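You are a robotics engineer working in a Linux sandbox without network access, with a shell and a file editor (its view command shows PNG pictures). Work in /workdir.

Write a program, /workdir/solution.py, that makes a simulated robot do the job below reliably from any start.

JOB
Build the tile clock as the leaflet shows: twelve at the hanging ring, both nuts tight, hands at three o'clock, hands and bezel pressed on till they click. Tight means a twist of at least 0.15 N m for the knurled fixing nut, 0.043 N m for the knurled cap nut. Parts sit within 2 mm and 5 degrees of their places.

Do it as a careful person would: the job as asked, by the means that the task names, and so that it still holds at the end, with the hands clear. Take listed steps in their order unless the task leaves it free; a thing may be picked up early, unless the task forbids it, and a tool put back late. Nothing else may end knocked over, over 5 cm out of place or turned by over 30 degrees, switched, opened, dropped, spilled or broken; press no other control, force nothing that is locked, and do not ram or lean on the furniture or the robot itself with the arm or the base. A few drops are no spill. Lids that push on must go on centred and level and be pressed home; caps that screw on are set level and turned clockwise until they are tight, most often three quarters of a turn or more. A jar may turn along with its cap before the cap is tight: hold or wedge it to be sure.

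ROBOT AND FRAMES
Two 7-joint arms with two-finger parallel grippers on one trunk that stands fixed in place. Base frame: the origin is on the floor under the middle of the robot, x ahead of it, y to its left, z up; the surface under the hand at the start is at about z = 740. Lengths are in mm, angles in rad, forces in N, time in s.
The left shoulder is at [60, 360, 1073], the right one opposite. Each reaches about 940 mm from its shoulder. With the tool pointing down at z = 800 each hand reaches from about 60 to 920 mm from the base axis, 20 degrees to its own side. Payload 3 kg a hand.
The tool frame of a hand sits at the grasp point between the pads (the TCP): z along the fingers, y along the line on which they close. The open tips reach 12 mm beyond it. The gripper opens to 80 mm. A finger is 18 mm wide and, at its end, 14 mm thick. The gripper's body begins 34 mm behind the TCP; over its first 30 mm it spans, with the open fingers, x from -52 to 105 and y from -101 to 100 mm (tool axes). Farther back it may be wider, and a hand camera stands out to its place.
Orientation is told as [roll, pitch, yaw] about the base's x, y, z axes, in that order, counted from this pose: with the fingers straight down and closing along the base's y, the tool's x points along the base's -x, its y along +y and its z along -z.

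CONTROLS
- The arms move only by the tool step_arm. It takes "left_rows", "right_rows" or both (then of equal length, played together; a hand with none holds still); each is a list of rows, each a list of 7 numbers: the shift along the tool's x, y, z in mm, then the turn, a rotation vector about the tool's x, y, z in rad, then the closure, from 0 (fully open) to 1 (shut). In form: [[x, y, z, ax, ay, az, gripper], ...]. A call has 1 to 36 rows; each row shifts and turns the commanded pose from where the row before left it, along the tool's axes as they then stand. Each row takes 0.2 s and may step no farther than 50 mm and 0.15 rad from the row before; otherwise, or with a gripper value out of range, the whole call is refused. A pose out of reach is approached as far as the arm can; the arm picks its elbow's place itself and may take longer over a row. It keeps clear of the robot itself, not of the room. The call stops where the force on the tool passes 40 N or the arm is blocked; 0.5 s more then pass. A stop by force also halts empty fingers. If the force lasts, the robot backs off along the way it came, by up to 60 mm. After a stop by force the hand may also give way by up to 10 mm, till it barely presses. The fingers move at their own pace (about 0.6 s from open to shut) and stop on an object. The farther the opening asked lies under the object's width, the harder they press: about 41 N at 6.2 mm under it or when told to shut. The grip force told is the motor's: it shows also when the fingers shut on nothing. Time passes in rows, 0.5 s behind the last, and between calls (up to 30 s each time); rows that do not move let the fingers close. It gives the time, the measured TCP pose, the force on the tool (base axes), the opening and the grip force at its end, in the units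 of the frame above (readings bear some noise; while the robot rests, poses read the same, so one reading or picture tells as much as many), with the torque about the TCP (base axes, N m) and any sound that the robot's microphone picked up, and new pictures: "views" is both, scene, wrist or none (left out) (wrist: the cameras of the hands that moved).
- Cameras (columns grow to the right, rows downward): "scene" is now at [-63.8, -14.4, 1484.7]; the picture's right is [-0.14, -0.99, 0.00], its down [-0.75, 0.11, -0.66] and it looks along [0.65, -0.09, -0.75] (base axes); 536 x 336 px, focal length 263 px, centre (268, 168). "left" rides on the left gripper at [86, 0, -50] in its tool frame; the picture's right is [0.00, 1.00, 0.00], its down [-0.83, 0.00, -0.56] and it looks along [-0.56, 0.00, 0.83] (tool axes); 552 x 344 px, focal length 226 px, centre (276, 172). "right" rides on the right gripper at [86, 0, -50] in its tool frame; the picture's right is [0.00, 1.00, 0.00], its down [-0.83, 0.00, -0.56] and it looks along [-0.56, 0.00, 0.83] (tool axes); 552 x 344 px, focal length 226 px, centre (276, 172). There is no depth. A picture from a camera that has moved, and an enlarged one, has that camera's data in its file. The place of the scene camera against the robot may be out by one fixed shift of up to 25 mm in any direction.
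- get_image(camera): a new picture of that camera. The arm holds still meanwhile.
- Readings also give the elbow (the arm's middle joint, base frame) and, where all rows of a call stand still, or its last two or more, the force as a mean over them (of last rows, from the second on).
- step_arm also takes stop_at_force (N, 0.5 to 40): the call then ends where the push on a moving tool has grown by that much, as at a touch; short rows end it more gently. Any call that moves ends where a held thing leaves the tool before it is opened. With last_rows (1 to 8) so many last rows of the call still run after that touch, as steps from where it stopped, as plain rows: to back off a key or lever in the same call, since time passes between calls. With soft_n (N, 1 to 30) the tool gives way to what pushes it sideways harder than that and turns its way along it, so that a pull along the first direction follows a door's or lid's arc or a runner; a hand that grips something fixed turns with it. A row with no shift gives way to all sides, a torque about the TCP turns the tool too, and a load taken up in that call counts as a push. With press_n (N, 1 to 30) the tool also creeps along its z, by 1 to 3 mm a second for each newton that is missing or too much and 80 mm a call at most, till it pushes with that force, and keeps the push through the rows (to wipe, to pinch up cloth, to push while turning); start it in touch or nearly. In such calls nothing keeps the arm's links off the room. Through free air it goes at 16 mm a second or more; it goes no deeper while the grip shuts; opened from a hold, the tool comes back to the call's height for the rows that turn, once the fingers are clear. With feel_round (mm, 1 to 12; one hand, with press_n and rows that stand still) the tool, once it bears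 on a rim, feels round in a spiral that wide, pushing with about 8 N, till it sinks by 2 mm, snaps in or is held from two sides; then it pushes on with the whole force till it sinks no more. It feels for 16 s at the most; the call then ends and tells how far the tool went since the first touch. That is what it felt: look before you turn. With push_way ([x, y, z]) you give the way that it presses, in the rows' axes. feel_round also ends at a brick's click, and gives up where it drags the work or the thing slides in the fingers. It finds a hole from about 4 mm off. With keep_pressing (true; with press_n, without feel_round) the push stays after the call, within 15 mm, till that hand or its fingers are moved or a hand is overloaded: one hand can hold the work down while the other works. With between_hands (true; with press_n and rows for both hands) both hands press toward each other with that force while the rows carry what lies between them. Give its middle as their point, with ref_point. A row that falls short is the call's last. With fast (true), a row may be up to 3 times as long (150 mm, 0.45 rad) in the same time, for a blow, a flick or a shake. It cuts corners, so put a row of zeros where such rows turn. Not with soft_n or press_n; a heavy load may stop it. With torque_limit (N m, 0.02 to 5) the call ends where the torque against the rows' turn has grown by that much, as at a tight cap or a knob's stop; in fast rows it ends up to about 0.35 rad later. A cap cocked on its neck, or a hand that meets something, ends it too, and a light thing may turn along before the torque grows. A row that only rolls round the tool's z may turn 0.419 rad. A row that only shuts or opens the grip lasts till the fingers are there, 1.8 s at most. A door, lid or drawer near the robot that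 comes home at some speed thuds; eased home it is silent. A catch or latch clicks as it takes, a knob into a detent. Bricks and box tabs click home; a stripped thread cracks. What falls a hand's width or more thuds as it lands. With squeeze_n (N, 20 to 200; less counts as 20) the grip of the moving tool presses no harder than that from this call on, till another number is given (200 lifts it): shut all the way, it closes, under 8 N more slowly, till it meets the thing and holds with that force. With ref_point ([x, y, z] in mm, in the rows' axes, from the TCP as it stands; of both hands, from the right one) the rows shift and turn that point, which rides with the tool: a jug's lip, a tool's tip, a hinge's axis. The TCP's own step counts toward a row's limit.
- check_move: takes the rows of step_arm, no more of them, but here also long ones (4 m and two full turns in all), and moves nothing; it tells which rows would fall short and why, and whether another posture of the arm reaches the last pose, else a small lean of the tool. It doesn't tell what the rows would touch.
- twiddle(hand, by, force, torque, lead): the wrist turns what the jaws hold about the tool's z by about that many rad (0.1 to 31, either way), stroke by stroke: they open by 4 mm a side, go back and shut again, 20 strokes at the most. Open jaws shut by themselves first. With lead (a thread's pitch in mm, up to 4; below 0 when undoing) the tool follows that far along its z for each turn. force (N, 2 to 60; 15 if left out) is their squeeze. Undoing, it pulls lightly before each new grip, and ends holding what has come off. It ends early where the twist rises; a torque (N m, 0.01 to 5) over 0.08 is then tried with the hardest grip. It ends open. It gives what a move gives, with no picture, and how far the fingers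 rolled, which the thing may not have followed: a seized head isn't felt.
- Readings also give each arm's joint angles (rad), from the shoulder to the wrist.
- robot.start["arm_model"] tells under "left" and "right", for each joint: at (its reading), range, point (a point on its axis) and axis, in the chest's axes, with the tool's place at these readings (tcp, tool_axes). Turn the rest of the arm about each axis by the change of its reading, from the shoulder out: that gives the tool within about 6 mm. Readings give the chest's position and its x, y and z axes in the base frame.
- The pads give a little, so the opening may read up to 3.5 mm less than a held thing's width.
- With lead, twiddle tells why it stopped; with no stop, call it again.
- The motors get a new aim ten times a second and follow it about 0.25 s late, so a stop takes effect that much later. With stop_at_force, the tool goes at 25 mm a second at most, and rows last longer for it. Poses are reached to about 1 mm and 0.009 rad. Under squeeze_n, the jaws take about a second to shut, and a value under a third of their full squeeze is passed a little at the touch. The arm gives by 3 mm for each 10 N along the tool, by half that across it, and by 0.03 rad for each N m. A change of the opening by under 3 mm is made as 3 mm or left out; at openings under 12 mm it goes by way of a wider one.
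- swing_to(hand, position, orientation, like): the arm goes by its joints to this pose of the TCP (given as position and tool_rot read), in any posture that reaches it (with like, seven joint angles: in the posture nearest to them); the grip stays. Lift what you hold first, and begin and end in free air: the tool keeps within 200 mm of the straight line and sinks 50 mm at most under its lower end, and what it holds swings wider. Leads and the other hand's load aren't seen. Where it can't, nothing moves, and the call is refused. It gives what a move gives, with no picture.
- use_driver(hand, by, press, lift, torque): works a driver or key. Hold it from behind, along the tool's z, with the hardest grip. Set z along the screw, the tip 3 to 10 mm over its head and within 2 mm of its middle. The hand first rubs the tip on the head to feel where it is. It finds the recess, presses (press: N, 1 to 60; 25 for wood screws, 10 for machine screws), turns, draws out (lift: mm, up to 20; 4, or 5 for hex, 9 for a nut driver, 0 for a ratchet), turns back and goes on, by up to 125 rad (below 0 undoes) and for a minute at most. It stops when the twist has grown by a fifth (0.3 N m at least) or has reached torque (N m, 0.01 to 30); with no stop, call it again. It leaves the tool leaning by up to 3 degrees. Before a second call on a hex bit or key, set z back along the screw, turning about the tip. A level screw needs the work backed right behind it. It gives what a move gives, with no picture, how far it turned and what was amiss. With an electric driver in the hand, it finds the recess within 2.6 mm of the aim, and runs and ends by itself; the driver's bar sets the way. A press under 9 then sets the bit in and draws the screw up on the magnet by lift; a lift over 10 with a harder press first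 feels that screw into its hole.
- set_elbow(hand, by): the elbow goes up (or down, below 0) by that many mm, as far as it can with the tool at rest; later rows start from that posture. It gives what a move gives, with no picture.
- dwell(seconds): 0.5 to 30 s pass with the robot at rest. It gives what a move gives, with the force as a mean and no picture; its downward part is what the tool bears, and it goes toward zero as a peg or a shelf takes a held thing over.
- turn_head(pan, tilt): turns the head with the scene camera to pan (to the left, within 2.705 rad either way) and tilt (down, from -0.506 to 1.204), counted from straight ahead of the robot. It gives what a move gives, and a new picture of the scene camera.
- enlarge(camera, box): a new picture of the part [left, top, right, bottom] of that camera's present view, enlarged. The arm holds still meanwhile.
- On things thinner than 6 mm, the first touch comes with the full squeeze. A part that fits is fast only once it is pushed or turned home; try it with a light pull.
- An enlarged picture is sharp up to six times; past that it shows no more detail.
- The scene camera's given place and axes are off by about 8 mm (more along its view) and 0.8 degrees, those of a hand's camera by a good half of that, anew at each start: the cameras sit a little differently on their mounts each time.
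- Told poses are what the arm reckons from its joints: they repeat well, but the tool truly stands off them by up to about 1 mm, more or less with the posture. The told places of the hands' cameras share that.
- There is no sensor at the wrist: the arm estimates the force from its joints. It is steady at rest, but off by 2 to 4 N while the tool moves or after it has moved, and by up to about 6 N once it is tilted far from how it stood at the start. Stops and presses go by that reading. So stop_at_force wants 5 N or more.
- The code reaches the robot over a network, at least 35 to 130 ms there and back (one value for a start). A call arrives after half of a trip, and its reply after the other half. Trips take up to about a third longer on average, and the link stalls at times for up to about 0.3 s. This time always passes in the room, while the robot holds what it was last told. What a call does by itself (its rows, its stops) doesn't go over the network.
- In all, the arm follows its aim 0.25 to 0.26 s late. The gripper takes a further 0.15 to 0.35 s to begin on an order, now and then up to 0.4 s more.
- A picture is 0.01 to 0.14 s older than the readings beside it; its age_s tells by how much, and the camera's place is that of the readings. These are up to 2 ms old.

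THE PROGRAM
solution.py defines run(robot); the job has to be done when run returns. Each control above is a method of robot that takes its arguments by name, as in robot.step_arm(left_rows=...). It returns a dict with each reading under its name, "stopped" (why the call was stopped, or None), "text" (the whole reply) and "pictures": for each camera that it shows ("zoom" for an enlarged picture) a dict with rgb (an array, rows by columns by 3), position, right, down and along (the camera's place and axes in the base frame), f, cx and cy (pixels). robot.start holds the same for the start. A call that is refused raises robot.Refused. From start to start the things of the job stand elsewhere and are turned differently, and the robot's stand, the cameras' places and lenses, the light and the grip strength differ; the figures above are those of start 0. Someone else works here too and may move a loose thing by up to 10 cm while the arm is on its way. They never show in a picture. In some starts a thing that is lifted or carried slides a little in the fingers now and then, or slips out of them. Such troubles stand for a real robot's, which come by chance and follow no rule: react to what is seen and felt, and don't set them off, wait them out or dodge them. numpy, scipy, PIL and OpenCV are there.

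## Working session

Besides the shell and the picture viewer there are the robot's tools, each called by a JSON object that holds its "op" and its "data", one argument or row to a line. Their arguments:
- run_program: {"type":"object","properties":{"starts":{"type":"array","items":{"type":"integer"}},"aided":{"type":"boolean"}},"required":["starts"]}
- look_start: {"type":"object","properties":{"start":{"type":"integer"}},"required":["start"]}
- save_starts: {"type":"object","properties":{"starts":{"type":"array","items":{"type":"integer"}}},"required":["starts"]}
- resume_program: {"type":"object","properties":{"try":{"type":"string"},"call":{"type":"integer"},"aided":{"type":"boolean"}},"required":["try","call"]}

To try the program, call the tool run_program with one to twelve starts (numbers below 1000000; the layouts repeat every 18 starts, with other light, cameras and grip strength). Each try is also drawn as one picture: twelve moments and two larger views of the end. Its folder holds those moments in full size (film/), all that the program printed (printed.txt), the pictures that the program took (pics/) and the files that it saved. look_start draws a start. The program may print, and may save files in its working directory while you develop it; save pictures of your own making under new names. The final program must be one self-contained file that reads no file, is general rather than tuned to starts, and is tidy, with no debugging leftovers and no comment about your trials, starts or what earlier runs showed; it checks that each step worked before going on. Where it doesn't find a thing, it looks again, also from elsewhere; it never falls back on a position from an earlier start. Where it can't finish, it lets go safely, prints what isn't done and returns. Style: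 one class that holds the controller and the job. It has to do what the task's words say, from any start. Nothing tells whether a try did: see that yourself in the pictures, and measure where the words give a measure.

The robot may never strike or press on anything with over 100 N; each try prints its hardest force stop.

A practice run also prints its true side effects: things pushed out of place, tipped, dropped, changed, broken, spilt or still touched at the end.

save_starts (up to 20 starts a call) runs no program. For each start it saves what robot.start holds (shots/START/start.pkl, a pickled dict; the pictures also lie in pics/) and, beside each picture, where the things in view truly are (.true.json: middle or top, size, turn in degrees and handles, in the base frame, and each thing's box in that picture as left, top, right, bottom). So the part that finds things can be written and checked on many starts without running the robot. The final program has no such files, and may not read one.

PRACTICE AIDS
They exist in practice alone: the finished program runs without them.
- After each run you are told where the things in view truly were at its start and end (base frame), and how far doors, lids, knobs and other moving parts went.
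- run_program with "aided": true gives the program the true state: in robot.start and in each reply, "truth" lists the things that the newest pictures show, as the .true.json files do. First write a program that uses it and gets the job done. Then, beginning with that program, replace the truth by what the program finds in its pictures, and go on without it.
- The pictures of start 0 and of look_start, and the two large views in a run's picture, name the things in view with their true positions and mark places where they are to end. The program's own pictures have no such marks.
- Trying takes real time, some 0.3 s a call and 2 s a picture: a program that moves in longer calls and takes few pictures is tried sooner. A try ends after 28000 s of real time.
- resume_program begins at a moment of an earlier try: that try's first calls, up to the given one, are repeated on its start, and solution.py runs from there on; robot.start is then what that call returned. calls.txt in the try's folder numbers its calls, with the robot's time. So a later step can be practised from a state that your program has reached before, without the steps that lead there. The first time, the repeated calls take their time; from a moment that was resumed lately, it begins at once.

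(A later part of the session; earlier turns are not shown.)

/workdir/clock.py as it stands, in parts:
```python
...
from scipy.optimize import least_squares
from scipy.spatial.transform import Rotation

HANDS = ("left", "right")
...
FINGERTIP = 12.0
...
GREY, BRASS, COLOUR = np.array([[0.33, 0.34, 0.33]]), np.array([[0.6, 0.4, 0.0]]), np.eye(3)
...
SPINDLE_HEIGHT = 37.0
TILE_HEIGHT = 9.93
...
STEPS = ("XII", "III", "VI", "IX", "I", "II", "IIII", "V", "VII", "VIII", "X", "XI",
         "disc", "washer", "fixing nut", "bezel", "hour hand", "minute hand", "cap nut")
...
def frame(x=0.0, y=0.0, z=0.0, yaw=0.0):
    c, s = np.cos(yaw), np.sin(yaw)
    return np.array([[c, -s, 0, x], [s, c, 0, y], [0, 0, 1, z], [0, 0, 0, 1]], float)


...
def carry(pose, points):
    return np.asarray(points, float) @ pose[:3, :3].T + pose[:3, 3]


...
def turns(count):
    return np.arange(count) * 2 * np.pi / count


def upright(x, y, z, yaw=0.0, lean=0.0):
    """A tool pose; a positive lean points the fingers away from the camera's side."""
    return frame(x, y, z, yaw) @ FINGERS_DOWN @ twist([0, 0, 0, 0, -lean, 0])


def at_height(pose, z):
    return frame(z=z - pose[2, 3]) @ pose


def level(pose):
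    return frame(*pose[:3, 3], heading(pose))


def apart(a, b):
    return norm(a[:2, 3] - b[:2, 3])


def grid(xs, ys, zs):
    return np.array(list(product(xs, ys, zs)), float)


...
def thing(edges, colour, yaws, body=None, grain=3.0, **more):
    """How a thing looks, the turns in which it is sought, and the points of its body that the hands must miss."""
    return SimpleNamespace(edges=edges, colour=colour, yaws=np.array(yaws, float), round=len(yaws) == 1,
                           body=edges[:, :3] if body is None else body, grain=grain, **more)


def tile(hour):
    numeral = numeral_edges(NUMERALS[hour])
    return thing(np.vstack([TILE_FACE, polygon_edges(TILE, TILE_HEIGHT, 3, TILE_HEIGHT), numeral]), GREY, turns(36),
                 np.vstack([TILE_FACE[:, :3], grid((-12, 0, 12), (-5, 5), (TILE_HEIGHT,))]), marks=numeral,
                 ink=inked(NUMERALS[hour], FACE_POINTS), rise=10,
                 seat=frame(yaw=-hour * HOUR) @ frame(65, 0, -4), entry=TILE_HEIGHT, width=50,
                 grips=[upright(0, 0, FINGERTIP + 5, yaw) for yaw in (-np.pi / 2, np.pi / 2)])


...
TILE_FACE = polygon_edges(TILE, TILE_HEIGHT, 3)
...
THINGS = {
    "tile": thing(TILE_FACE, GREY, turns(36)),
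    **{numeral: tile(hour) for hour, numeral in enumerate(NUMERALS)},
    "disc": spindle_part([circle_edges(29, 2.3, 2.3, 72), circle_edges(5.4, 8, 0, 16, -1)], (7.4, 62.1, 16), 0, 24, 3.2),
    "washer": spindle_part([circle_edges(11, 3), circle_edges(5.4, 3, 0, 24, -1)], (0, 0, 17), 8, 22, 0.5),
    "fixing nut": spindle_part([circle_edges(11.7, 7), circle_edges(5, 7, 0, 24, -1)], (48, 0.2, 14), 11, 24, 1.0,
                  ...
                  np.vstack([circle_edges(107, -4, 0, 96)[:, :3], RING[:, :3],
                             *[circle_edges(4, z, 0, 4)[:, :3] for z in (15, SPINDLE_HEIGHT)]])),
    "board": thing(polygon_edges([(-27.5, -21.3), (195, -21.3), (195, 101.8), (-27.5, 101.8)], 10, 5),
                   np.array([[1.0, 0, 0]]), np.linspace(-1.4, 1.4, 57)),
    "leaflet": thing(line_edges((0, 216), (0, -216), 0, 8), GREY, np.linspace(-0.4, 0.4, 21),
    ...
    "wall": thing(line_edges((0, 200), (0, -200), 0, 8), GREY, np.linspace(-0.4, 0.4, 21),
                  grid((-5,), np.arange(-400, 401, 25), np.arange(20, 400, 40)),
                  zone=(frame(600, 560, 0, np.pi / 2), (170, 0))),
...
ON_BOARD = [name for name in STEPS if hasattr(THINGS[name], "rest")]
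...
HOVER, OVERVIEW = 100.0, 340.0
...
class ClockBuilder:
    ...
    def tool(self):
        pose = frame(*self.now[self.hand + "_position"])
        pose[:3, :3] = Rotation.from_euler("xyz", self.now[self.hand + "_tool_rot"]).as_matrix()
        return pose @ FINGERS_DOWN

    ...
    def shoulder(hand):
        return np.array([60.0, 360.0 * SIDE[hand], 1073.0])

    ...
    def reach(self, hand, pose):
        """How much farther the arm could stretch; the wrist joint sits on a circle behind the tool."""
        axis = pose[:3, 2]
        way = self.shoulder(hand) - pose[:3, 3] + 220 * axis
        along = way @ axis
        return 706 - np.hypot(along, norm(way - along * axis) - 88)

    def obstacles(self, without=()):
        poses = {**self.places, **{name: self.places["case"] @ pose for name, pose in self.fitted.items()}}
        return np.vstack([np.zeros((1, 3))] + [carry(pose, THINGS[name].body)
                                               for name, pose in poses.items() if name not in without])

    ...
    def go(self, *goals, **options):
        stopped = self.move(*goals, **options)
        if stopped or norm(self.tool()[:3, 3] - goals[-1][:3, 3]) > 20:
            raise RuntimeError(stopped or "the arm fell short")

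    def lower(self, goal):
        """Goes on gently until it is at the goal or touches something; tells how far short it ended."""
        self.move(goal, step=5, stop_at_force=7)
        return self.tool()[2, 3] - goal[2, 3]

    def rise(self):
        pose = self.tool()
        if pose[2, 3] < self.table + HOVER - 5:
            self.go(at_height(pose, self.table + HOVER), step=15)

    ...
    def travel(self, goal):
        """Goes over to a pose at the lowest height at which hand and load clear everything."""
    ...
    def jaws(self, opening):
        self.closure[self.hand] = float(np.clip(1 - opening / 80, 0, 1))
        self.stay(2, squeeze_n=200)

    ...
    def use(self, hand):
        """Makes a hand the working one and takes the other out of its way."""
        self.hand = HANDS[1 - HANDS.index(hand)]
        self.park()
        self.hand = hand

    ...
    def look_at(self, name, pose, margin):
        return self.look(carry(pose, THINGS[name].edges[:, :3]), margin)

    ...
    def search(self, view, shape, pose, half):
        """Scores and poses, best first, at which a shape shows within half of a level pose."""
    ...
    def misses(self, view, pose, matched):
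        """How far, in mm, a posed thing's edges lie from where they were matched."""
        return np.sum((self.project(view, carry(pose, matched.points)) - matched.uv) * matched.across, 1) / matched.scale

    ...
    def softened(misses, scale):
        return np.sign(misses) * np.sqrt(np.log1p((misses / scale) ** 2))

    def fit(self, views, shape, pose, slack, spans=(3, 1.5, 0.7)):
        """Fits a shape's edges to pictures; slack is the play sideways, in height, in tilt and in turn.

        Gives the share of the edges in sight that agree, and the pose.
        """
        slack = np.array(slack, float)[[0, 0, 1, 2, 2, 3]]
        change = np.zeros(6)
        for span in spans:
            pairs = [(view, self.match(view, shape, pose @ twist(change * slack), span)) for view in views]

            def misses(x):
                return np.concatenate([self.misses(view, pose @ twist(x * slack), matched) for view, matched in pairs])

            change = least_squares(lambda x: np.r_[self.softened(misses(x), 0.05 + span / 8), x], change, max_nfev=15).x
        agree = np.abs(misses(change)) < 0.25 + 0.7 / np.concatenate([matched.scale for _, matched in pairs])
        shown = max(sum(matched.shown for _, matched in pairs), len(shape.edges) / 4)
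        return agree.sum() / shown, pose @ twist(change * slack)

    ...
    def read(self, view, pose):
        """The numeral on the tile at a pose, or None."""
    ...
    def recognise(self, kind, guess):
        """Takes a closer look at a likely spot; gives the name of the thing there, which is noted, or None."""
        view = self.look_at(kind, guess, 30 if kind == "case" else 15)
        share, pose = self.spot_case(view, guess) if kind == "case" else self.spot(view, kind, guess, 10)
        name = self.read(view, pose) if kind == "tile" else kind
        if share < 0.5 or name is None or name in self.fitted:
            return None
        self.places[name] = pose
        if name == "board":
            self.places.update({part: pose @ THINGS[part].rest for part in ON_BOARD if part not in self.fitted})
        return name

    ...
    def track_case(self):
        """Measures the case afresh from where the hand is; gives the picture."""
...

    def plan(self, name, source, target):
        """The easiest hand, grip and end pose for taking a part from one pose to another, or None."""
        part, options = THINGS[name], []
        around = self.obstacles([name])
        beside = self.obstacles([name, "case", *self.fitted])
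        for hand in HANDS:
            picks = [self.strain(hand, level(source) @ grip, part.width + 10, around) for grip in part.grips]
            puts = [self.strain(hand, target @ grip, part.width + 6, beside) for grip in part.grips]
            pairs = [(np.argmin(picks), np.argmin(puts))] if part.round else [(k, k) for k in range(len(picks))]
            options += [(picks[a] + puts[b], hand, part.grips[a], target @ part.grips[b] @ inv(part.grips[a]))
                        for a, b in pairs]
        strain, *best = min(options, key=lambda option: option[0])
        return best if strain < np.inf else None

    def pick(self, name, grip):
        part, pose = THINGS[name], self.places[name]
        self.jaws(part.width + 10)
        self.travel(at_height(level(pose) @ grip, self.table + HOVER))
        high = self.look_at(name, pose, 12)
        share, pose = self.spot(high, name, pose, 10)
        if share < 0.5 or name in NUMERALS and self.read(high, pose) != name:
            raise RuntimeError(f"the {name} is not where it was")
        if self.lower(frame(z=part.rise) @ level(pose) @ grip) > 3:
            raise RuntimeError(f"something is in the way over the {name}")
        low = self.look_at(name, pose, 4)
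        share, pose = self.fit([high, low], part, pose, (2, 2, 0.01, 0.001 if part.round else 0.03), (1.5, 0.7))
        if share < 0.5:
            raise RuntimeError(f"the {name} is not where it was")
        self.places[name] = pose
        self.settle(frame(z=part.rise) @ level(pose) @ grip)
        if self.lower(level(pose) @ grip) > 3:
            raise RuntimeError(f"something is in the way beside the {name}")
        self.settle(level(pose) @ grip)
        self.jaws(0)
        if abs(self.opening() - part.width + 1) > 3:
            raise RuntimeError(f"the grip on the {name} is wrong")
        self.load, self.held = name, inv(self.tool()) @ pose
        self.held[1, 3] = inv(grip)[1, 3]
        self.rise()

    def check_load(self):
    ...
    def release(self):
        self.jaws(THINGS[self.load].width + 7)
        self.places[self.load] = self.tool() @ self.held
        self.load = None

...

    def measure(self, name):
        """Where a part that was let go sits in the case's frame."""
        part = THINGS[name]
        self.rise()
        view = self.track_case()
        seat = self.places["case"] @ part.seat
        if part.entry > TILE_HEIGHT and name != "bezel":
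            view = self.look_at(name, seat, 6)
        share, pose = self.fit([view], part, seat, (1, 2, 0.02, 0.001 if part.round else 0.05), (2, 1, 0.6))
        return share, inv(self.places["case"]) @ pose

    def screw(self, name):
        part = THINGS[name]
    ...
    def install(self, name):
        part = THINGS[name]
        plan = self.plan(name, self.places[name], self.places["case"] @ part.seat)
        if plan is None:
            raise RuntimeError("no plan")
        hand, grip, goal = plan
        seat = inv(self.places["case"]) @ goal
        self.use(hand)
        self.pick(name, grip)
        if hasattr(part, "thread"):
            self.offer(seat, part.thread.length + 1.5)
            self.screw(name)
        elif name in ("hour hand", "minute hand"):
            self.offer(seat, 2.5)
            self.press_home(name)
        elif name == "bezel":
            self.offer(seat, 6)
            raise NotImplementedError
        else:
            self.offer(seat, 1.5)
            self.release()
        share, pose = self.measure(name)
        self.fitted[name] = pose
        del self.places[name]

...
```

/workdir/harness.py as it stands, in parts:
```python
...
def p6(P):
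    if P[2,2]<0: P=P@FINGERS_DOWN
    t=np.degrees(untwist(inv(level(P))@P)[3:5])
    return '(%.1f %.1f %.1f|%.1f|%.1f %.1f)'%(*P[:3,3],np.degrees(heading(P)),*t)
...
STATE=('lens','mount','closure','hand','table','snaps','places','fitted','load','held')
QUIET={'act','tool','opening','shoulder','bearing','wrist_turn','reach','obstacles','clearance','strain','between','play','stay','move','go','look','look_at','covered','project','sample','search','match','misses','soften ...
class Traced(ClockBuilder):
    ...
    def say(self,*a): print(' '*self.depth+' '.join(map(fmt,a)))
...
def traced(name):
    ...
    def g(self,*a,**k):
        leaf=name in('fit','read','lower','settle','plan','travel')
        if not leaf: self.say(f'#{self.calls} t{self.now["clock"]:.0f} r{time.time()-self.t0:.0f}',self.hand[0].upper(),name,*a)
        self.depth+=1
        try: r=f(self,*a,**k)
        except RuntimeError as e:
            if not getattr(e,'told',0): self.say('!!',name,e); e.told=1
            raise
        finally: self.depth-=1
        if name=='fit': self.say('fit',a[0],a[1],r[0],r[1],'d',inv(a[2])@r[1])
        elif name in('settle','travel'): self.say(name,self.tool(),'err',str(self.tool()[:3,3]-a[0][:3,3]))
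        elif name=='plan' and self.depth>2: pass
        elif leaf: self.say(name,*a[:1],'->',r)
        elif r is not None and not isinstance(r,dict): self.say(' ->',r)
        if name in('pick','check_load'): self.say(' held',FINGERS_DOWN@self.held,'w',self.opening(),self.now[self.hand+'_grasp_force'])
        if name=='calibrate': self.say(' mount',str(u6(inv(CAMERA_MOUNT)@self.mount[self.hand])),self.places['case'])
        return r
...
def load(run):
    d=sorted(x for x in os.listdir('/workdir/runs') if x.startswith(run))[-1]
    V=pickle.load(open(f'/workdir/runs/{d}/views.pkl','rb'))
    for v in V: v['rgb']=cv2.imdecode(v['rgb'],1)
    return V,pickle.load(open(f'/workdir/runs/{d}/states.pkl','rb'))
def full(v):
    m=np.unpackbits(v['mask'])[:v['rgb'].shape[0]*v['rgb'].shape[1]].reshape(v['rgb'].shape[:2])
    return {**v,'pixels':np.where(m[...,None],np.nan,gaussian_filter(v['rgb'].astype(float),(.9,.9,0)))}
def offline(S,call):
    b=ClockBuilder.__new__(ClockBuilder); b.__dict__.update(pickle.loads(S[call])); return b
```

{"op": "run_program", "data": {
  "starts": [0]
}}

```text
start 0: the program ran to its end; ended at 120 s after 98 calls; force stops 0; side effects: none; picture: runs/020_start0/film.png
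truly, at the start (base frame, mm): round walnut clock case middle [574.0, -77.0, 770.0], turned -97.0 degrees; hour one tile middle [549.0, -252.0, 745.0], turned -66.0 degrees; hour two tile middle [512.0, -338.0, 745.0], turned -39.0 degrees; hour three tile middle [767.0, -30.0, 745.0], turned -116.0 degrees; hour four tile middle [649.0, -255.0, 745.0], turned -110.0 degrees; hour five tile middle [716.0, -389.0, 745.0], turned -154.0 degrees; hour six tile middle [682.0, 110.0, 745.0], turned 139.0 degrees; hour seven tile middle [775.0, -158.0, 745.0], turned -83.0 degrees; hour eight tile middle [815.0, 240.0, 745.0], turned -103.0 degrees; hour nine tile middle [611.0, -352.0, 745.0], turned -71.0 degrees; hour ten tile middle [567.0, 131.0, 745.0], turned -56.0 degrees; hour eleven tile middle [456.0, 100.0, 745.0], turned 19.0 degrees; hour twelve tile middle [645.0, 237.0, 745.0], turned 84.0 degrees; blue centre disc middle [522.0, 375.0, 760.0], turned -86.0 degrees; thick steel washer middle [519.0, 313.0, 758.0], turned -86.0 degrees; knurled fixing nut middle [567.0, 316.0, 757.0], turned -86.0 degrees
truly, at the end (base frame, mm): round walnut clock case middle [574.0, -77.0, 770.0], turned -97.0 degrees; hour one tile middle [549.0, -252.0, 745.0], turned -66.0 degrees; hour two tile middle [512.0, -338.0, 745.0], turned -39.0 degrees; hour three tile middle [767.0, -30.0, 745.0], turned -116.0 degrees; hour four tile middle [649.0, -255.0, 745.0], turned -110.0 degrees; hour five tile middle [716.0, -389.0, 745.0], turned -154.0 degrees; hour six tile middle [682.0, 110.0, 745.0], turned 139.0 degrees; hour seven tile middle [775.0, -158.0, 745.0], turned -83.0 degrees; hour eight tile middle [815.0, 240.0, 745.0], turned -103.0 degrees; hour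 nine tile middle [611.0, -352.0, 745.0], turned -71.0 degrees; hour ten tile middle [567.0, 131.0, 745.0], turned -56.0 degrees; hour eleven tile middle [456.0, 100.0, 745.0], turned 19.0 degrees; hour twelve tile middle [622.0, -83.0, 765.0], turned -97.0 degrees; blue centre disc middle [522.0, 375.0, 760.0], turned -86.0 degrees; thick steel washer middle [519.0, 313.0, 758.0], turned -86.0 degrees; knurled fixing nut middle [567.0, 316.0, 757.0], turned -86.0 degrees
fitted 1 calls 98 real 88
```

```bash
cd /workdir; cut -c1-190 runs/020_start0/log.txt | grep -v '^ *fit' | head -150; tail -50 runs/020_start0/log.txt | cut -c1-200
```

```text
#0 t0 r0 L build
 #0 t0 r0 L survey
  #0 t0 r0 L find [case leaflet]
   travel (379.1 -420.2 949.6|0.1|0.0 0.0) err [-0.9 -0.2 -0.4]
   travel (659.8 228.9 1079.7|0.1|0.1 0.1) err [-0.2 -1.1 -0.3]
   #2 t4 r3 L scan [case leaflet]
    #3 t4 r4 L recognise case (560.8 -68.1 764.0|-0.0|0.0 0.0)
     #4 t4 r4 L spot_case v1 (560.8 -68.1 764.0|-0.0|0.0 0.0)
      #4 t4 r4 L spot v1 case (560.8 -68.1 764.0|-0.0|0.0 0.0) 20
       -> [1.00 (559.6 -70.8 763.5|-0.0|0.7 0.3)]
      -> [0.96 (560.8 -74.6 758.1|-7.0|0.0 0.0)]
     -> case
    -> []
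  travel (380.7 331.0 949.6|0.1|0.0 0.0) err [ 0.7  1.  -0.4]
  #5 t8 r7 R calibrate
   travel (523.0 -96.0 907.9|29.7|0.0 -0.1) err [ 0.44  0.43 -0.23]
   travel (586.6 -97.9 888.9|138.6|0.5 0.0) err [ 0.34 -0.74  0.77]
   travel (533.7 -52.7 888.4|-39.0|0.5 -0.1) err [-0.69  0.51  0.27]
   travel (482.3 -119.6 921.2|29.4|0.2 -31.4) err [ 0.19 -0.12  0.75]
   travel (566.8 -70.8 855.1|29.8|-0.3 17.5) err [-0.4   0.19  0.15]
   travel (540.2 -86.1 832.7|29.8|0.2 -0.3) err [ 0.27  0.43 -0.43]
   mount [ 0.3   1.52 -6.33 -0.03  0.04 -0.05] (558.4 -75.0 763.8|-6.9|0.0 0.0)
  travel (379.8 -420.0 950.0|0.2|-0.2 0.2) err [-0.2  0.   0. ]
  #20 t35 r25 L calibrate
   travel (524.4 -46.3 913.9|-41.3|-0.1 -0.1) err [-0.89 -0.27  0.1 ]
   travel (588.0 -57.4 894.9|-149.9|-0.2 -0.1) err [0.13 0.55 1.1 ]
   travel (528.4 -91.2 893.6|27.6|-0.3 -0.1) err [ 0.08 -0.46 -0.2 ]
   travel (489.6 -15.7 926.3|-40.8|0.1 -31.5) err [-0.61 -0.27  0.17]
   travel (564.6 -79.6 860.3|-41.3|-0.1 17.6) err [ 0.6   0.22 -0.32]
   travel (540.5 -59.0 839.4|-41.1|-0.0 -0.2) err [0.15 0.18 0.6 ]
   mount [-0.33  2.14 -5.53  0.12 -0.06  0.09] (558.3 -74.7 763.3|-7.1|0.0 0.0)
  #33 t57 r38 L find [leaflet wall board bezel XII I II III IIII V VI VII VIII IX X XI]
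   travel (658.7 229.8 1079.1|-0.3|-0.2 -0.2) err [-1.3  -0.2  -0.16]
   #34 t60 r40 L scan [leaflet wall board bezel XII I II III IIII V VI VII VIII IX X XI]
    #35 t60 r41 L recognise board (520.7 310.8 739.3|5.7|0.0 0.0)
     #36 t60 r42 L spot v15 board (520.7 310.8 739.3|5.7|0.0 0.0) 10
      -> [0.93 (519.3 312.7 739.8|4.4|0.0 -0.3)]
     -> board
    #36 t60 r42 L recognise bezel (574.7 -79.2 739.3|-0.0|0.0 0.0)
     #37 t60 r42 L spot v16 bezel (574.7 -79.2 739.3|-0.0|0.0 0.0) 10
      -> [0.30 (573.8 -80.0 739.6|-0.0|-0.5 -0.2)]
    #37 t60 r42 L recognise bezel (745.7 -91.2 739.3|-0.0|0.0 0.0)
     #38 t60 r43 L spot v17 bezel (745.7 -91.2 739.3|-0.0|0.0 0.0) 10
      -> [0.14 (745.6 -90.9 739.4|0.0|0.8 -0.1)]
    #38 t60 r43 L recognise tile (766.7 -31.2 739.3|-30.0|0.0 0.0)
     #39 t60 r43 L spot v18 tile (766.7 -31.2 739.3|-30.0|0.0 0.0) 10
      -> [1.00 (766.0 -29.1 740.5|-26.2|-0.6 -0.3)]
     read v18 -> III
     -> III
    #39 t60 r44 L recognise tile (775.7 -157.2 739.3|10.0|0.0 0.0)
     #40 t60 r44 L spot v19 tile (775.7 -157.2 739.3|10.0|0.0 0.0) 10
      -> [1.00 (774.5 -156.2 740.3|7.2|-0.8 -0.1)]
     read v19 -> VII
     -> VII
    #40 t60 r44 L recognise tile (682.7 109.8 739.3|-130.0|0.0 0.0)
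     #41 t60 r44 L spot v20 tile (682.7 109.8 739.3|-130.0|0.0 0.0) 10
      -> [1.00 (681.7 111.3 740.6|-131.3|0.7 -0.0)]
     read v20 -> VI
     -> VI
    #41 t60 r44 L recognise tile (814.7 238.8 739.3|-10.0|0.0 0.0)
     #42 t60 r45 L spot v21 tile (814.7 238.8 739.3|-10.0|0.0 0.0) 10
      -> [0.96 (814.7 241.1 740.2|-12.8|0.2 -0.4)]
     read v21 -> VIII
     -> VIII
    #42 t60 r45 L recognise tile (643.7 238.8 739.3|170.0|0.0 0.0)
     #43 t60 r45 L spot v22 tile (643.7 238.8 739.3|170.0|0.0 0.0) 10
      -> [0.74 (644.6 237.9 740.3|174.2|-0.1 0.1)]
     read v22 -> XII
     -> XII
    #43 t60 r45 L recognise tile (853.7 142.8 739.3|-170.0|0.0 0.0)
     #44 t60 r45 L spot v23 tile (853.7 142.8 739.3|-170.0|0.0 0.0) 10
      -> [0.43 (854.8 141.4 739.1|-173.2|-0.1 -0.1)]
     read v23 -> None
    #44 t60 r46 L recognise tile (565.7 130.8 739.3|30.0|0.0 0.0)
     #45 t60 r46 L spot v24 tile (565.7 130.8 739.3|30.0|0.0 0.0) 10
      -> [1.00 (566.7 131.6 740.5|34.4|-0.4 0.1)]
     read v24 -> X
     -> X
    #45 t60 r46 L recognise tile (1051.7 112.8 739.3|-170.0|0.0 0.0)
     #46 t60 r46 L spot v25 tile (1051.7 112.8 739.3|-170.0|0.0 0.0) 10
      -> [0.45 (1055.5 112.4 739.3|-173.3|0.1 -0.2)]
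     read v25 -> None
    -> [wall bezel I II IIII V IX XI]
   travel (400.5 228.6 1079.2|0.3|0.3 -0.1) err [ 0.5  -1.4  -0.06]
   #47 t65 r48 L scan [wall bezel I II IIII V IX XI]
    #48 t65 r48 L recognise bezel (568.5 336.6 739.3|-0.0|0.0 0.0)
     #49 t65 r49 L spot v27 bezel (568.5 336.6 739.3|-0.0|0.0 0.0) 10
      -> [0.15 (568.5 334.5 739.7|0.0|0.0 -0.2)]
    #49 t65 r49 L recognise bezel (637.5 342.6 739.3|-0.0|0.0 0.0)
     #50 t65 r49 L spot v28 bezel (637.5 342.6 739.3|-0.0|0.0 0.0) 10
      -> [0.11 (636.4 343.2 739.2|-0.0|-0.2 -0.0)]
    #50 t65 r50 L recognise tile (454.5 99.6 739.3|110.0|0.0 0.0)
     #51 t65 r50 L spot v29 tile (454.5 99.6 739.3|110.0|0.0 0.0) 10
      -> [1.00 (455.1 101.1 740.5|109.1|-0.5 0.1)]
     read v29 -> XI
     -> XI
    #51 t65 r50 L recognise tile (670.5 327.6 739.3|-80.0|0.0 0.0)
     #52 t65 r51 L spot v30 tile (670.5 327.6 739.3|-80.0|0.0 0.0) 10
      -> [0.26 (670.5 328.1 739.3|-85.7|-0.0 -0.0)]
     read v30 -> None
    #52 t65 r51 L recognise tile (670.5 399.6 739.3|100.0|0.0 0.0)
     #53 t65 r51 L spot v31 tile (670.5 399.6 739.3|100.0|0.0 0.0) 10
      -> [0.19 (673.5 399.4 739.4|103.8|0.1 -0.1)]
     read v31 -> None
    -> [wall bezel I II IIII V IX]
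   travel (379.3 329.4 950.9|0.1|-0.0 0.3) err [-0.7 -0.6  0.9]
   travel (659.0 -280.6 1080.2|-0.0|0.0 -0.1) err [-1.   -0.6   0.94]
   #55 t71 r53 R scan [wall bezel I II IIII V IX]
    #56 t71 r54 R recognise bezel (542.0 -523.6 739.3|-0.0|0.0 0.0)
     #57 t71 r54 R spot v33 bezel (542.0 -523.6 739.3|-0.0|0.0 0.0) 10
      -> [0.56 (540.8 -522.6 740.0|0.0|-1.7 0.5)]
     -> bezel
    #57 t71 r54 R recognise tile (716.0 -388.6 739.3|-60.0|0.0 0.0)
     #58 t71 r55 R spot v34 tile (716.0 -388.6 739.3|-60.0|0.0 0.0) 10
      -> [0.68 (716.9 -388.2 740.3|-63.5|0.2 -0.5)]
     read v34 -> V
     -> V
    #58 t71 r55 R recognise tile (611.0 -352.6 739.3|20.0|0.0 0.0)
     #59 t71 r55 R spot v35 tile (611.0 -352.6 739.3|20.0|0.0 0.0) 10
      -> [0.68 (611.6 -351.3 740.5|19.7|-0.2 -0.1)]
     read v35 -> IX
     -> IX
    #59 t71 r55 R recognise tile (650.0 -253.6 739.3|-20.0|0.0 0.0)
     #60 t71 r56 R spot v36 tile (650.0 -253.6 739.3|-20.0|0.0 0.0) 10
      -> [0.70 (649.4 -254.8 740.8|-19.7|0.2 -0.4)]
     read v36 -> IIII
     -> IIII
    #60 t71 r56 R recognise tile (989.0 -238.6 739.3|170.0|0.0 0.0)
     #61 t71 r56 R spot v37 tile (989.0 -238.6 739.3|170.0|0.0 0.0) 10
      -> [0.47 (988.2 -239.2 739.2|167.5|0.0 -0.0)]
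     read v37 -> None
    #61 t71 r56 R recognise tile (845.0 43.4 739.3|70.0|0.0 0.0)
     #62 t71 r56 R spot v38 tile (845.0 43.4 739.3|70.0|0.0 0.0) 10
      -> [0.49 (846.5 43.7 739.2|75.0|0.1 0.0)]
     read v38 -> None
    -> [wall I II]
   travel (400.3 -280.4 1078.9|0.0|0.1 -0.1) err [ 0.3  -0.4  -0.36]
   #63 t74 r58 R scan [wall I II]
    #64 t74 r59 R recognise tile (514.3 -337.4 739.3|50.0|0.0 0.0)
     #65 t74 r60 R spot v40 tile (514.3 -337.4 739.3|50.0|0.0 0.0) 10
      -> [0.98 (512.3 -338.0 741.1|51.1|-1.0 -0.5)]
     read v40 -> II
     -> II
    #65 t74 r60 R recognise tile (550.3 -250.4 739.3|30.0|0.0 0.0)
     #66 t74 r60 R spot v41 tile (550.3 -250.4 739.3|30.0|0.0 0.0) 10
      -> [0.79 (549.0 -251.7 740.4|25.6|-0.2 -0.6)]
     read v41 -> I
     -> I
    -> [wall]
   travel (520.2 -480.8 1079.7|-0.0|0.1 0.0) err [ 0.2  -0.8   0.44]
   #76 t91 r69 L spot v45 XII (644.6 237.9 740.3|174.2|-0.1 0.1) 10
    fit [v45] XII 0.99 (644.6 237.3 740.2|174.2|-0.3 0.0) d (-0.1 0.6 -0.1|-0.0|-0.2 -0.1)
    fit [v45] XII 0.99 (644.6 237.3 740.2|174.2|-0.3 -0.0) d (-0.1 -2.4 -0.1|-0.0|-0.3 -0.0)
    -> [0.99 (644.6 237.3 740.2|174.2|-0.3 0.0)]
   read v45 -> XII
   lower (644.6 237.3 767.2|84.2|0.0 0.0) -> 0.21
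   fit [v45 v46] XII 0.94 (644.6 237.7 739.5|174.2|-0.3 -0.1) d (0.1 -0.4 -0.7|0.0|0.0 -0.1)
   settle (644.0 237.5 766.6|84.4|-0.3 -0.1) err [-0.57 -0.21  0.1 ]
   lower (644.6 237.7 756.5|84.2|0.0 0.0) -> -0.30
   settle (644.9 238.2 756.3|83.9|-0.2 -0.1) err [ 0.33  0.49 -0.2 ]
   held (-0.6 0.0 -16.7|90.3|-0.2 -0.4) w 48.70 40.80
  #88 t105 r76 L offer (65.0 -0.0 -4.0|0.0|0.0 0.0) 1.50
   travel (624.6 -82.9 840.9|-96.8|-0.0 0.1) err [1.74 0.43 1.64]
   #89 t111 r80 L track_case
    fit [v47] shape 1.00 (558.2 -74.6 763.3|-7.1|-0.0 -0.0) d (-0.2 0.0 0.1|-0.0|-0.0 -0.0)
   #90 t111 r81 L check_load
    fit [v48] XII 0.84 (624.8 -82.1 824.4|-6.3|0.2 -0.6) d (0.1 0.2 0.2|0.3|0.3 -0.2)
    held (-0.7 0.1 -16.5|90.5|0.1 -0.5) w 48.70 41.00
   lower (622.6 -83.4 788.8|-97.6|-0.5 -0.1) -> -0.01
   settle (623.1 -83.4 788.4|-98.2|-0.6 -0.2) err [ 0.5   0.   -0.41]
   lower (622.6 -83.4 773.9|-97.6|-0.5 -0.1) -> 2.42
  #95 t116 r86 L release
  #96 t118 r87 L measure XII
   #97 t120 r87 L track_case
    fit [v49] shape 0.91 (557.9 -74.7 763.4|-7.1|0.0 0.0) d (-0.2 -0.1 0.2|-0.0|0.0 0.0)
   fit [v49] XII 0.86 (621.9 -84.1 757.7|-7.7|-1.9 1.0) d (-0.4 -1.5 -1.8|-0.6|-1.9 1.0)
   -> [0.86 (64.6 -1.5 -5.8|-0.6|-1.9 1.0)]
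 #98 t120 r88 L install III
  plan III -> None
  !! install no plan
Traceback (most recent call last):
  File "/workdir/harness.py", line 73, in main
    try: job(b)
         ~~~^^^
  File "/workdir/harness.py", line 70, in <lambda>
    def main(robot,job=lambda b:b.build(),resume=None):
                                ~~~~~~~^^
  File "/workdir/harness.py", line 54, in g
    try: r=f(self,*a,**k)
           ~^^^^^^^^^^^^^
  File "/workdir/clock.py", line 810, in build
    self.install(name)
    ~~~~~~~~~~~~^^^^^^
  File "/workdir/harness.py", line 54, in g
    try: r=f(self,*a,**k)
           ~^^^^^^^^^^^^^
  File "/workdir/clock.py", line 777, in install
    raise RuntimeError("no plan")
RuntimeError: no plan
END calls 98 views 50 real 88 fitted 1
```

```bash
cd /workdir; cat > edit.py <<'E'
"""helpers for editing clock.py: sub(old,new), method(name,text) replaces a method, after(name,text) inserts"""
import re
P='/workdir/clock.py'
def sub(a,b,n=1):
    s=open(P).read(); assert s.count(a)>=1,('missing',a); assert n==0 or s.count(a)==n,(s.count(a),a); open(P,'w').write(s.replace(a,b))
def span(s,name):
    m=re.search(r'(    @staticmethod\n)?    def '+name+r'\(',s); assert m,name
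    e=re.search(r'\n\n(    def |    @|    # ---|\ndef )',s[m.end():]); return m.start(),m.end()+e.start()+1
def method(name,text):
    s=open(P).read(); a,b=span(s,name); t=text.strip('\n')
    open(P,'w').write(s[:a]+(t+'\n' if t else '')+s[b+(0 if t else 1):])
def after(name,text):
    s=open(P).read(); a,b=span(s,name); open(P,'w').write(s[:b]+'\n'+text.strip('\n')+'\n'+s[b:])
E
python3 - <<'E'
import sys; sys.path.insert(0,'/workdir')
from edit import *
sub("from scipy.spatial.transform import Rotation","from scipy.spatial import cKDTree\nfrom scipy.spatial.transform import Rotation")
sub('''grid((-5,), np.arange(-400, 401, 25), np.arange(20, 400, 40)),''','''grid((-5,), np.arange(-400, 401, 25), np.arange(20, 400, 40)), 6,''')
sub("marks=numeral,\n","marks=numeral,\n                 handle=(3, 0, TILE_HEIGHT),")
sub("""handle=(3, 0, TILE_HEIGHT),                 ink""","handle=(3, 0, TILE_HEIGHT), ink")
sub("for z in (15, SPINDLE_HEIGHT)]])),","for z in (15, SPINDLE_HEIGHT)]]),\n                  handle=(0, 0, 31)),")
sub("np.linspace(-1.4, 1.4, 57)),","np.linspace(-1.4, 1.4, 57), handle=(58, 36, 10)),")
sub('''            change = least_squares(lambda x: np.r_[self.softened(misses(x), 0.05 + span / 8), x], change, max_nfev=15).x''',
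'''            weight = 4 / np.sqrt(16 + len(misses(change)))
            change = least_squares(lambda x: np.r_[weight * self.softened(misses(x), 0.05 + span / 8), x],
                                   change, max_nfev=15).x''')
method('plan','''
    def plan(self, name, source, target):
        """The easiest way to take a part from one pose to another: strain, hand, grip and the pose it ends in."""
        part, options = THINGS[name], []
        around = self.obstacles([name])
        beside = self.obstacles([name, "case", *self.fitted]) if apart(target, self.places["case"]) < 70 else around
        for hand in HANDS:
            picks = [self.strain(hand, level(source) @ grip, part.width + 10, around) for grip in part.grips]
            puts = [self.strain(hand, target @ grip, part.width + 7, beside) for grip in part.grips]
            pairs = [(np.argmin(picks), np.argmin(puts))] if part.round else [(k, k) for k in range(len(picks))]
            options += [SimpleNamespace(strain=picks[a] + puts[b], hand=hand, grip=part.grips[a],
                                        end=target @ part.grips[b] @ inv(part.grips[a])) for a, b in pairs]
        return min(options, key=lambda option: option.strain)

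    def seat(self, name):
        return self.places["case"] @ THINGS[name].seat

    def riders(self, name):
        """The things that move when one is pushed over the table."""
        if name == "board":
            return [part for part in ON_BOARD if part in self.places
                    and apart(self.places[part], self.places[name] @ THINGS[part].rest) < 5]
        return list(self.fitted) if name == "case" else []

    def room(self, name):
        """A function that tells how far a thing at some pose would lie from all the others."""
        others = cKDTree(self.obstacles([name, *self.riders(name)])[:, :2])
        return lambda pose: others.query(carry(pose, THINGS[name].body)[:, :2])[0].min()

    def slide_goal(self, name, strain, farthest):
        """The near spot of least strain to which a thing can be pushed in a straight line."""
        start, room = self.places[name], self.room(name)
        least, options = min(room(start) - 0.5, 10), []
        for yaw in turns(16):
            for length in np.arange(10, farthest + 1, 10):
                spot = frame(length * np.cos(yaw), length * np.sin(yaw)) @ start
                if room(spot) < least:
                    break
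                options.append((strain(spot) + length / 40, spot))
        cost, spot = min(options, key=lambda option: option[0], default=(np.inf, None))
        if cost == np.inf:
            raise RuntimeError(f"there is nowhere to push the {name}")
        return spot

    def slide(self, name, spot):
        """Drags a thing over the table: the case by its spindle, a flat thing under the shut fingertips."""
        start, riders, opening = self.places[name], self.riders(name), 24 * (name == "case")
        around = self.obstacles([name, *riders])
        near = around if name == "case" else self.obstacles([name])
        options = []
        for hand, yaw, lean in product(HANDS, turns(16), (0, 0.15, 0.3)):
            touch = frame(*THINGS[name].handle) @ upright(0, 0, 0, yaw, lean) @ frame(-9 * (lean > 0), 0, -FINGERTIP)
            options.append((self.strain(hand, start @ touch, opening, near) + lean
                            + self.strain(hand, spot @ touch, opening, around), hand, touch))
        strain, hand, touch = min(options, key=lambda option: option[0])
        if strain == np.inf:
            raise RuntimeError(f"no hand gets at the {name}")
        self.use(hand)
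        self.jaws(opening)
        self.travel(at_height(start @ touch, self.table + HOVER))
        pose = self.glance(name)[1]
        if self.lower(frame(z=-4 * (name != "case")) @ level(pose) @ touch) > 7:
            raise RuntimeError(f"something is in the way over the {name}")
        self.jaws(0)
        shift = frame(*(spot[:2, 3] - pose[:2, 3]))
        self.places.update({other: shift @ self.places[other] for other in [name, *riders] if other in self.places})
        self.go(shift @ self.tool(), step=6)
        self.jaws(opening)
        self.rise()
        self.glance(name)

    def glance(self, name):
        """Checks from where the hand is that a thing lies where it was last seen; gives the picture and its pose."""
        if name == "case":
            return self.track_case(), self.places[name]
        view = self.look_at(name, self.places[name], 15)
        share, pose = self.spot(view, name, self.places[name], 15)
        if share < 0.5 or name in NUMERALS and self.read(view, pose) != name:
            raise RuntimeError(f"the {name} is not where it was")
        self.note(name, pose)
        return view, pose

    def note(self, name, pose):
        if name == "board":
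            parts = self.riders(name) if name in self.places else ON_BOARD
            self.places.update({part: pose @ THINGS[part].rest for part in parts})
        self.places[name] = pose

    def spare_reach(self, case):
        """How much reach is left at the farthest of the work that remains on a case at some pose."""
        spindle_hand = min(HANDS, key=lambda hand: apart(frame(*self.shoulder(hand)), self.places["board"]))
        spare = [self.reach(spindle_hand, case @ upright(0, 0, 25))]
        spare += [max(self.reach(hand, case @ THINGS[name].seat @ THINGS[name].grips[0]) for hand in HANDS)
                  for name in NUMERALS if name not in self.fitted]
        return min(spare)

    def draw_case_near(self):
        if self.spare_reach(self.places["case"]) < 3:
            self.slide("case", self.slide_goal("case", lambda spot: 0 if self.spare_reach(spot) > 15 else np.inf, 200))

    def free_spots(self, name):
        room = self.room(name)
        spots = [frame(x, y, self.table) for x in range(340, 700, 60) for y in range(-360, 300, 60)]
        return [spot @ frame(yaw=yaw) for spot in spots if room(spot) > 40 and apart(spot, self.places["case"]) > 110
                for yaw in (turns(1) if THINGS[name].round else turns(8))]

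    def bring(self, name):
        """Gets a part to where one hand can both take and fit it: by pushing it or by setting it down elsewhere."""
        pose, seat = self.places[name], self.seat(name)
        if name in self.riders("board"):
            rest = THINGS[name].rest
            self.slide("board", self.slide_goal("board", lambda spot: self.plan(name, spot @ rest, seat).strain, 40))
        elif self.plan(name, pose, pose).strain == np.inf:
            self.slide(name, self.slide_goal(name, lambda spot: min(
                self.plan(name, spot, seat).strain, self.plan(name, spot, spot).strain + 3), 160))
        else:
            plans = [(self.plan(name, pose, spot), self.plan(name, spot, seat)) for spot in self.free_spots(name)]
            first, second = min(plans, key=lambda pair: pair[0].strain + pair[1].strain)
            if first.strain + second.strain == np.inf:
                raise RuntimeError(f"there is nowhere to set the {name} down")
            self.use(first.hand)
            self.pick(name, first.grip)
            self.set_down(first.end)

    def set_down(self, pose):
        goal = pose @ inv(self.held)
        self.travel(at_height(goal, self.table + HOVER))
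        self.lower(frame(z=-2) @ goal)
        self.release()
        self.rise()
''')
sub('''        high = self.look_at(name, pose, 12)
        share, pose = self.spot(high, name, pose, 10)
        if share < 0.5 or name in NUMERALS and self.read(high, pose) != name:
            raise RuntimeError(f"the {name} is not where it was")
''','''        high, pose = self.glance(name)
''')
sub('''        self.places[name] = pose
        if name == "board":
            self.places.update({part: pose @ THINGS[part].rest for part in ON_BOARD if part not in self.fitted})
        return name''','''        self.note(name, pose)
        return name''')
method('measure','''
    def measure(self, name):
        """Where a part that was let go sits in the case's frame."""
        part = THINGS[name]
        self.rise()
        view, seat = self.track_case(), self.seat(name)
        if name in ON_BOARD:
            view = self.look_at(name, seat, 6)
        shape = thing(np.vstack([TILE_FACE, part.marks]), GREY, part.yaws) if name in NUMERALS else part
        share, pose = self.fit([view], shape, seat, (1, 1, 0.01, 0.001 if part.round else 0.05), (2, 1, 0.6))
        return share, inv(self.places["case"]) @ pose
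''')
sub('''        plan = self.plan(name, self.places[name], self.places["case"] @ part.seat)
        if plan is None:
            raise RuntimeError("no plan")
        hand, grip, goal = plan
        seat = inv(self.places["case"]) @ goal
        self.use(hand)
        self.pick(name, grip)
''','''        self.draw_case_near()
        for _ in range(3):
            plan = self.plan(name, self.places[name], self.seat(name))
            if plan.strain < np.inf:
                break
            self.bring(name)
        seat = inv(self.places["case"]) @ plan.end
        self.use(plan.hand)
        self.pick(name, plan.grip)
''')
s=open('/workdir/harness.py').read()
s=s.replace("'ground','holding'}","'ground','holding','seat','riders','room','note','spare_reach','free_spots','draw_case_near'}")
s=s.replace("elif name=='plan' and self.depth>2: pass","elif name=='plan':\n            if sys._getframe(1).f_code.co_name=='install': self.say('plan',r.strain,r.hand,r.grip)")
s=s.replace("elif r is not None and not isinstance(r,dict): self.say(' ->',r)","elif r is not None and not isinstance(r,dict) and name not in('spot','glance','spot_case'): self.say(' ->',r)")
s=s.replace("if not leaf: self.say(","if not leaf and name not in('spot','spot_case'): self.say(")
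open('/workdir/harness.py','w').write(s)
E
python3 - <<'E'
import sys; sys.path.insert(0,'/workdir')
from harness import *
V,S=load('020'); b=offline(S,98)
for k in (14,26):
    v=full(V[k]); sh=THINGS['wall']
    print([(round(s,2),p6(p)) for s,p in b.search(v,sh,at_height(sh.zone[0],740),sh.zone[1])])
t=time.time(); seat=b.seat('III')
g=b.slide_goal('III',lambda spot:min(b.plan('III',spot,seat).strain,b.plan('III',spot,spot).strain+3),160); print(p6(g),time.time()-t,b.plan('III',g,seat).strain)
for n in STEPS[1:]:
    p=b.plan(n,b.places[n],b.seat(n)); print(n,round(p.strain,1),p.hand,p6(p.grip),p6(p.end@p.grip))
E
```

```text
[(np.float32(0.57), '(600.0 554.0 740.0|90.0|0.0 0.0)')]
[(np.float32(0.83), '(600.0 554.0 740.0|90.0|0.0 0.0)')]
(726.0 -29.1 740.5|-26.2|-0.6 -0.3) 0.4774045944213867 1.671006667374749
III inf left (0.0 0.0 17.0|-90.0|0.0 0.0) (549.9 -139.2 776.4|172.9|0.0 0.0)
VI 1.0 left (0.0 0.0 17.0|90.0|0.0 0.0) (493.4 -66.6 776.4|-97.1|0.0 0.0)
IX 1.2 right (0.0 0.0 17.0|90.0|0.0 0.0) (566.0 -10.2 776.4|172.9|0.0 0.0)
I 1.0 right (0.0 0.0 17.0|90.0|0.0 0.0) (609.8 -113.9 776.4|52.9|0.0 0.0)
II 1.2 right (0.0 0.0 17.0|90.0|0.0 0.0) (583.2 -134.6 776.4|22.9|0.0 0.0)
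IIII 1.3 right (0.0 0.0 17.0|90.0|0.0 0.0) (518.7 -126.5 776.4|-37.1|0.0 0.0)
V 2.1 right (0.0 0.0 17.0|90.0|0.0 0.0) (498.1 -99.9 776.4|-67.1|0.0 0.0)
VII inf left (0.0 0.0 17.0|-90.0|0.0 0.0) (506.1 -35.4 776.4|52.9|0.0 0.0)
VIII 2.8 left (0.0 0.0 17.0|90.0|0.0 0.0) (532.7 -14.8 776.4|-157.1|0.0 0.0)
X 1.0 left (0.0 0.0 17.0|-90.0|0.0 0.0) (597.2 -22.8 776.4|-37.1|0.0 0.0)
XI 1.3 left (0.0 0.0 17.0|-90.0|0.0 0.0) (617.8 -49.4 776.4|-67.1|0.0 0.0)
disc 1.2 left (0.0 0.0 15.2|-30.0|0.0 0.0) (557.9 -74.7 778.6|-97.1|0.0 0.0)
washer 1.5 left (0.0 0.0 12.5|-60.0|0.0 0.0) (557.9 -74.7 783.9|-97.1|0.0 0.0)
fixing nut 1.7 left (0.0 0.0 13.0|-90.0|0.0 0.0) (557.9 -74.7 787.4|-97.1|0.0 0.0)
bezel 0.7 right (16.5 -93.6 20.0|10.0|0.0 0.0) (463.7 -62.9 779.4|82.9|0.0 0.0)
hour hand 1.5 left (0.0 0.0 12.7|-0.0|0.0 0.0) (557.9 -74.7 796.1|-97.1|0.0 0.0)
minute hand 2.2 left (0.0 0.0 12.7|-0.0|0.0 0.0) (557.9 -74.7 801.1|-7.1|0.0 0.0)
cap nut 1.4 left (0.0 0.0 14.5|-90.0|0.0 0.0) (557.9 -74.7 807.9|-97.1|0.0 0.0)
```

{"op": "run_program", "data": {
  "starts": [0]
}}

```text
start 0: the program ran to its end; ended at 228 s after 167 calls; force stops 0; side effects: wd tile6 is still touched; picture: runs/021_start0/film.png
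truly, at the start (base frame, mm): round walnut clock case middle [574.0, -77.0, 770.0], turned -97.0 degrees; hour one tile middle [549.0, -252.0, 745.0], turned -66.0 degrees; hour two tile middle [512.0, -338.0, 745.0], turned -39.0 degrees; hour three tile middle [767.0, -30.0, 745.0], turned -116.0 degrees; hour four tile middle [649.0, -255.0, 745.0], turned -110.0 degrees; hour five tile middle [716.0, -389.0, 745.0], turned -154.0 degrees; hour six tile middle [682.0, 110.0, 745.0], turned 139.0 degrees; hour seven tile middle [775.0, -158.0, 745.0], turned -83.0 degrees; hour eight tile middle [815.0, 240.0, 745.0], turned -103.0 degrees; hour nine tile middle [611.0, -352.0, 745.0], turned -71.0 degrees; hour ten tile middle [567.0, 131.0, 745.0], turned -56.0 degrees; hour eleven tile middle [456.0, 100.0, 745.0], turned 19.0 degrees; hour twelve tile middle [645.0, 237.0, 745.0], turned 84.0 degrees; blue centre disc middle [522.0, 375.0, 760.0], turned -86.0 degrees; thick steel washer middle [519.0, 313.0, 758.0], turned -86.0 degrees; knurled fixing nut middle [567.0, 316.0, 757.0], turned -86.0 degrees
truly, at the end (base frame, mm): round walnut clock case middle [571.0, -77.0, 770.0], turned -97.0 degrees; hour one tile middle [549.0, -252.0, 745.0], turned -66.0 degrees; hour two tile middle [512.0, -338.0, 745.0], turned -39.0 degrees; hour three tile middle [548.0, -139.0, 765.0], turned 173.0 degrees; hour four tile middle [649.0, -255.0, 745.0], turned -110.0 degrees; hour five tile middle [716.0, -389.0, 745.0], turned -154.0 degrees; hour six tile middle [491.0, -66.0, 824.0], turned 83.0 degrees; hour seven tile middle [775.0, -158.0, 745.0], turned -83.0 degrees; hour eight tile middle [815.0, 240.0, 745.0], turned -103.0 degrees; hour nine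 tile middle [611.0, -352.0, 745.0], turned -71.0 degrees; hour ten tile middle [567.0, 131.0, 745.0], turned -56.0 degrees; hour eleven tile middle [456.0, 100.0, 745.0], turned 19.0 degrees; hour twelve tile middle [620.0, -83.0, 765.0], turned -97.0 degrees; blue centre disc middle [522.0, 375.0, 760.0], turned -86.0 degrees; thick steel washer middle [519.0, 313.0, 758.0], turned -86.0 degrees; knurled fixing nut middle [567.0, 316.0, 757.0], turned -86.0 degrees
fitted 2 calls 167 real 163
```

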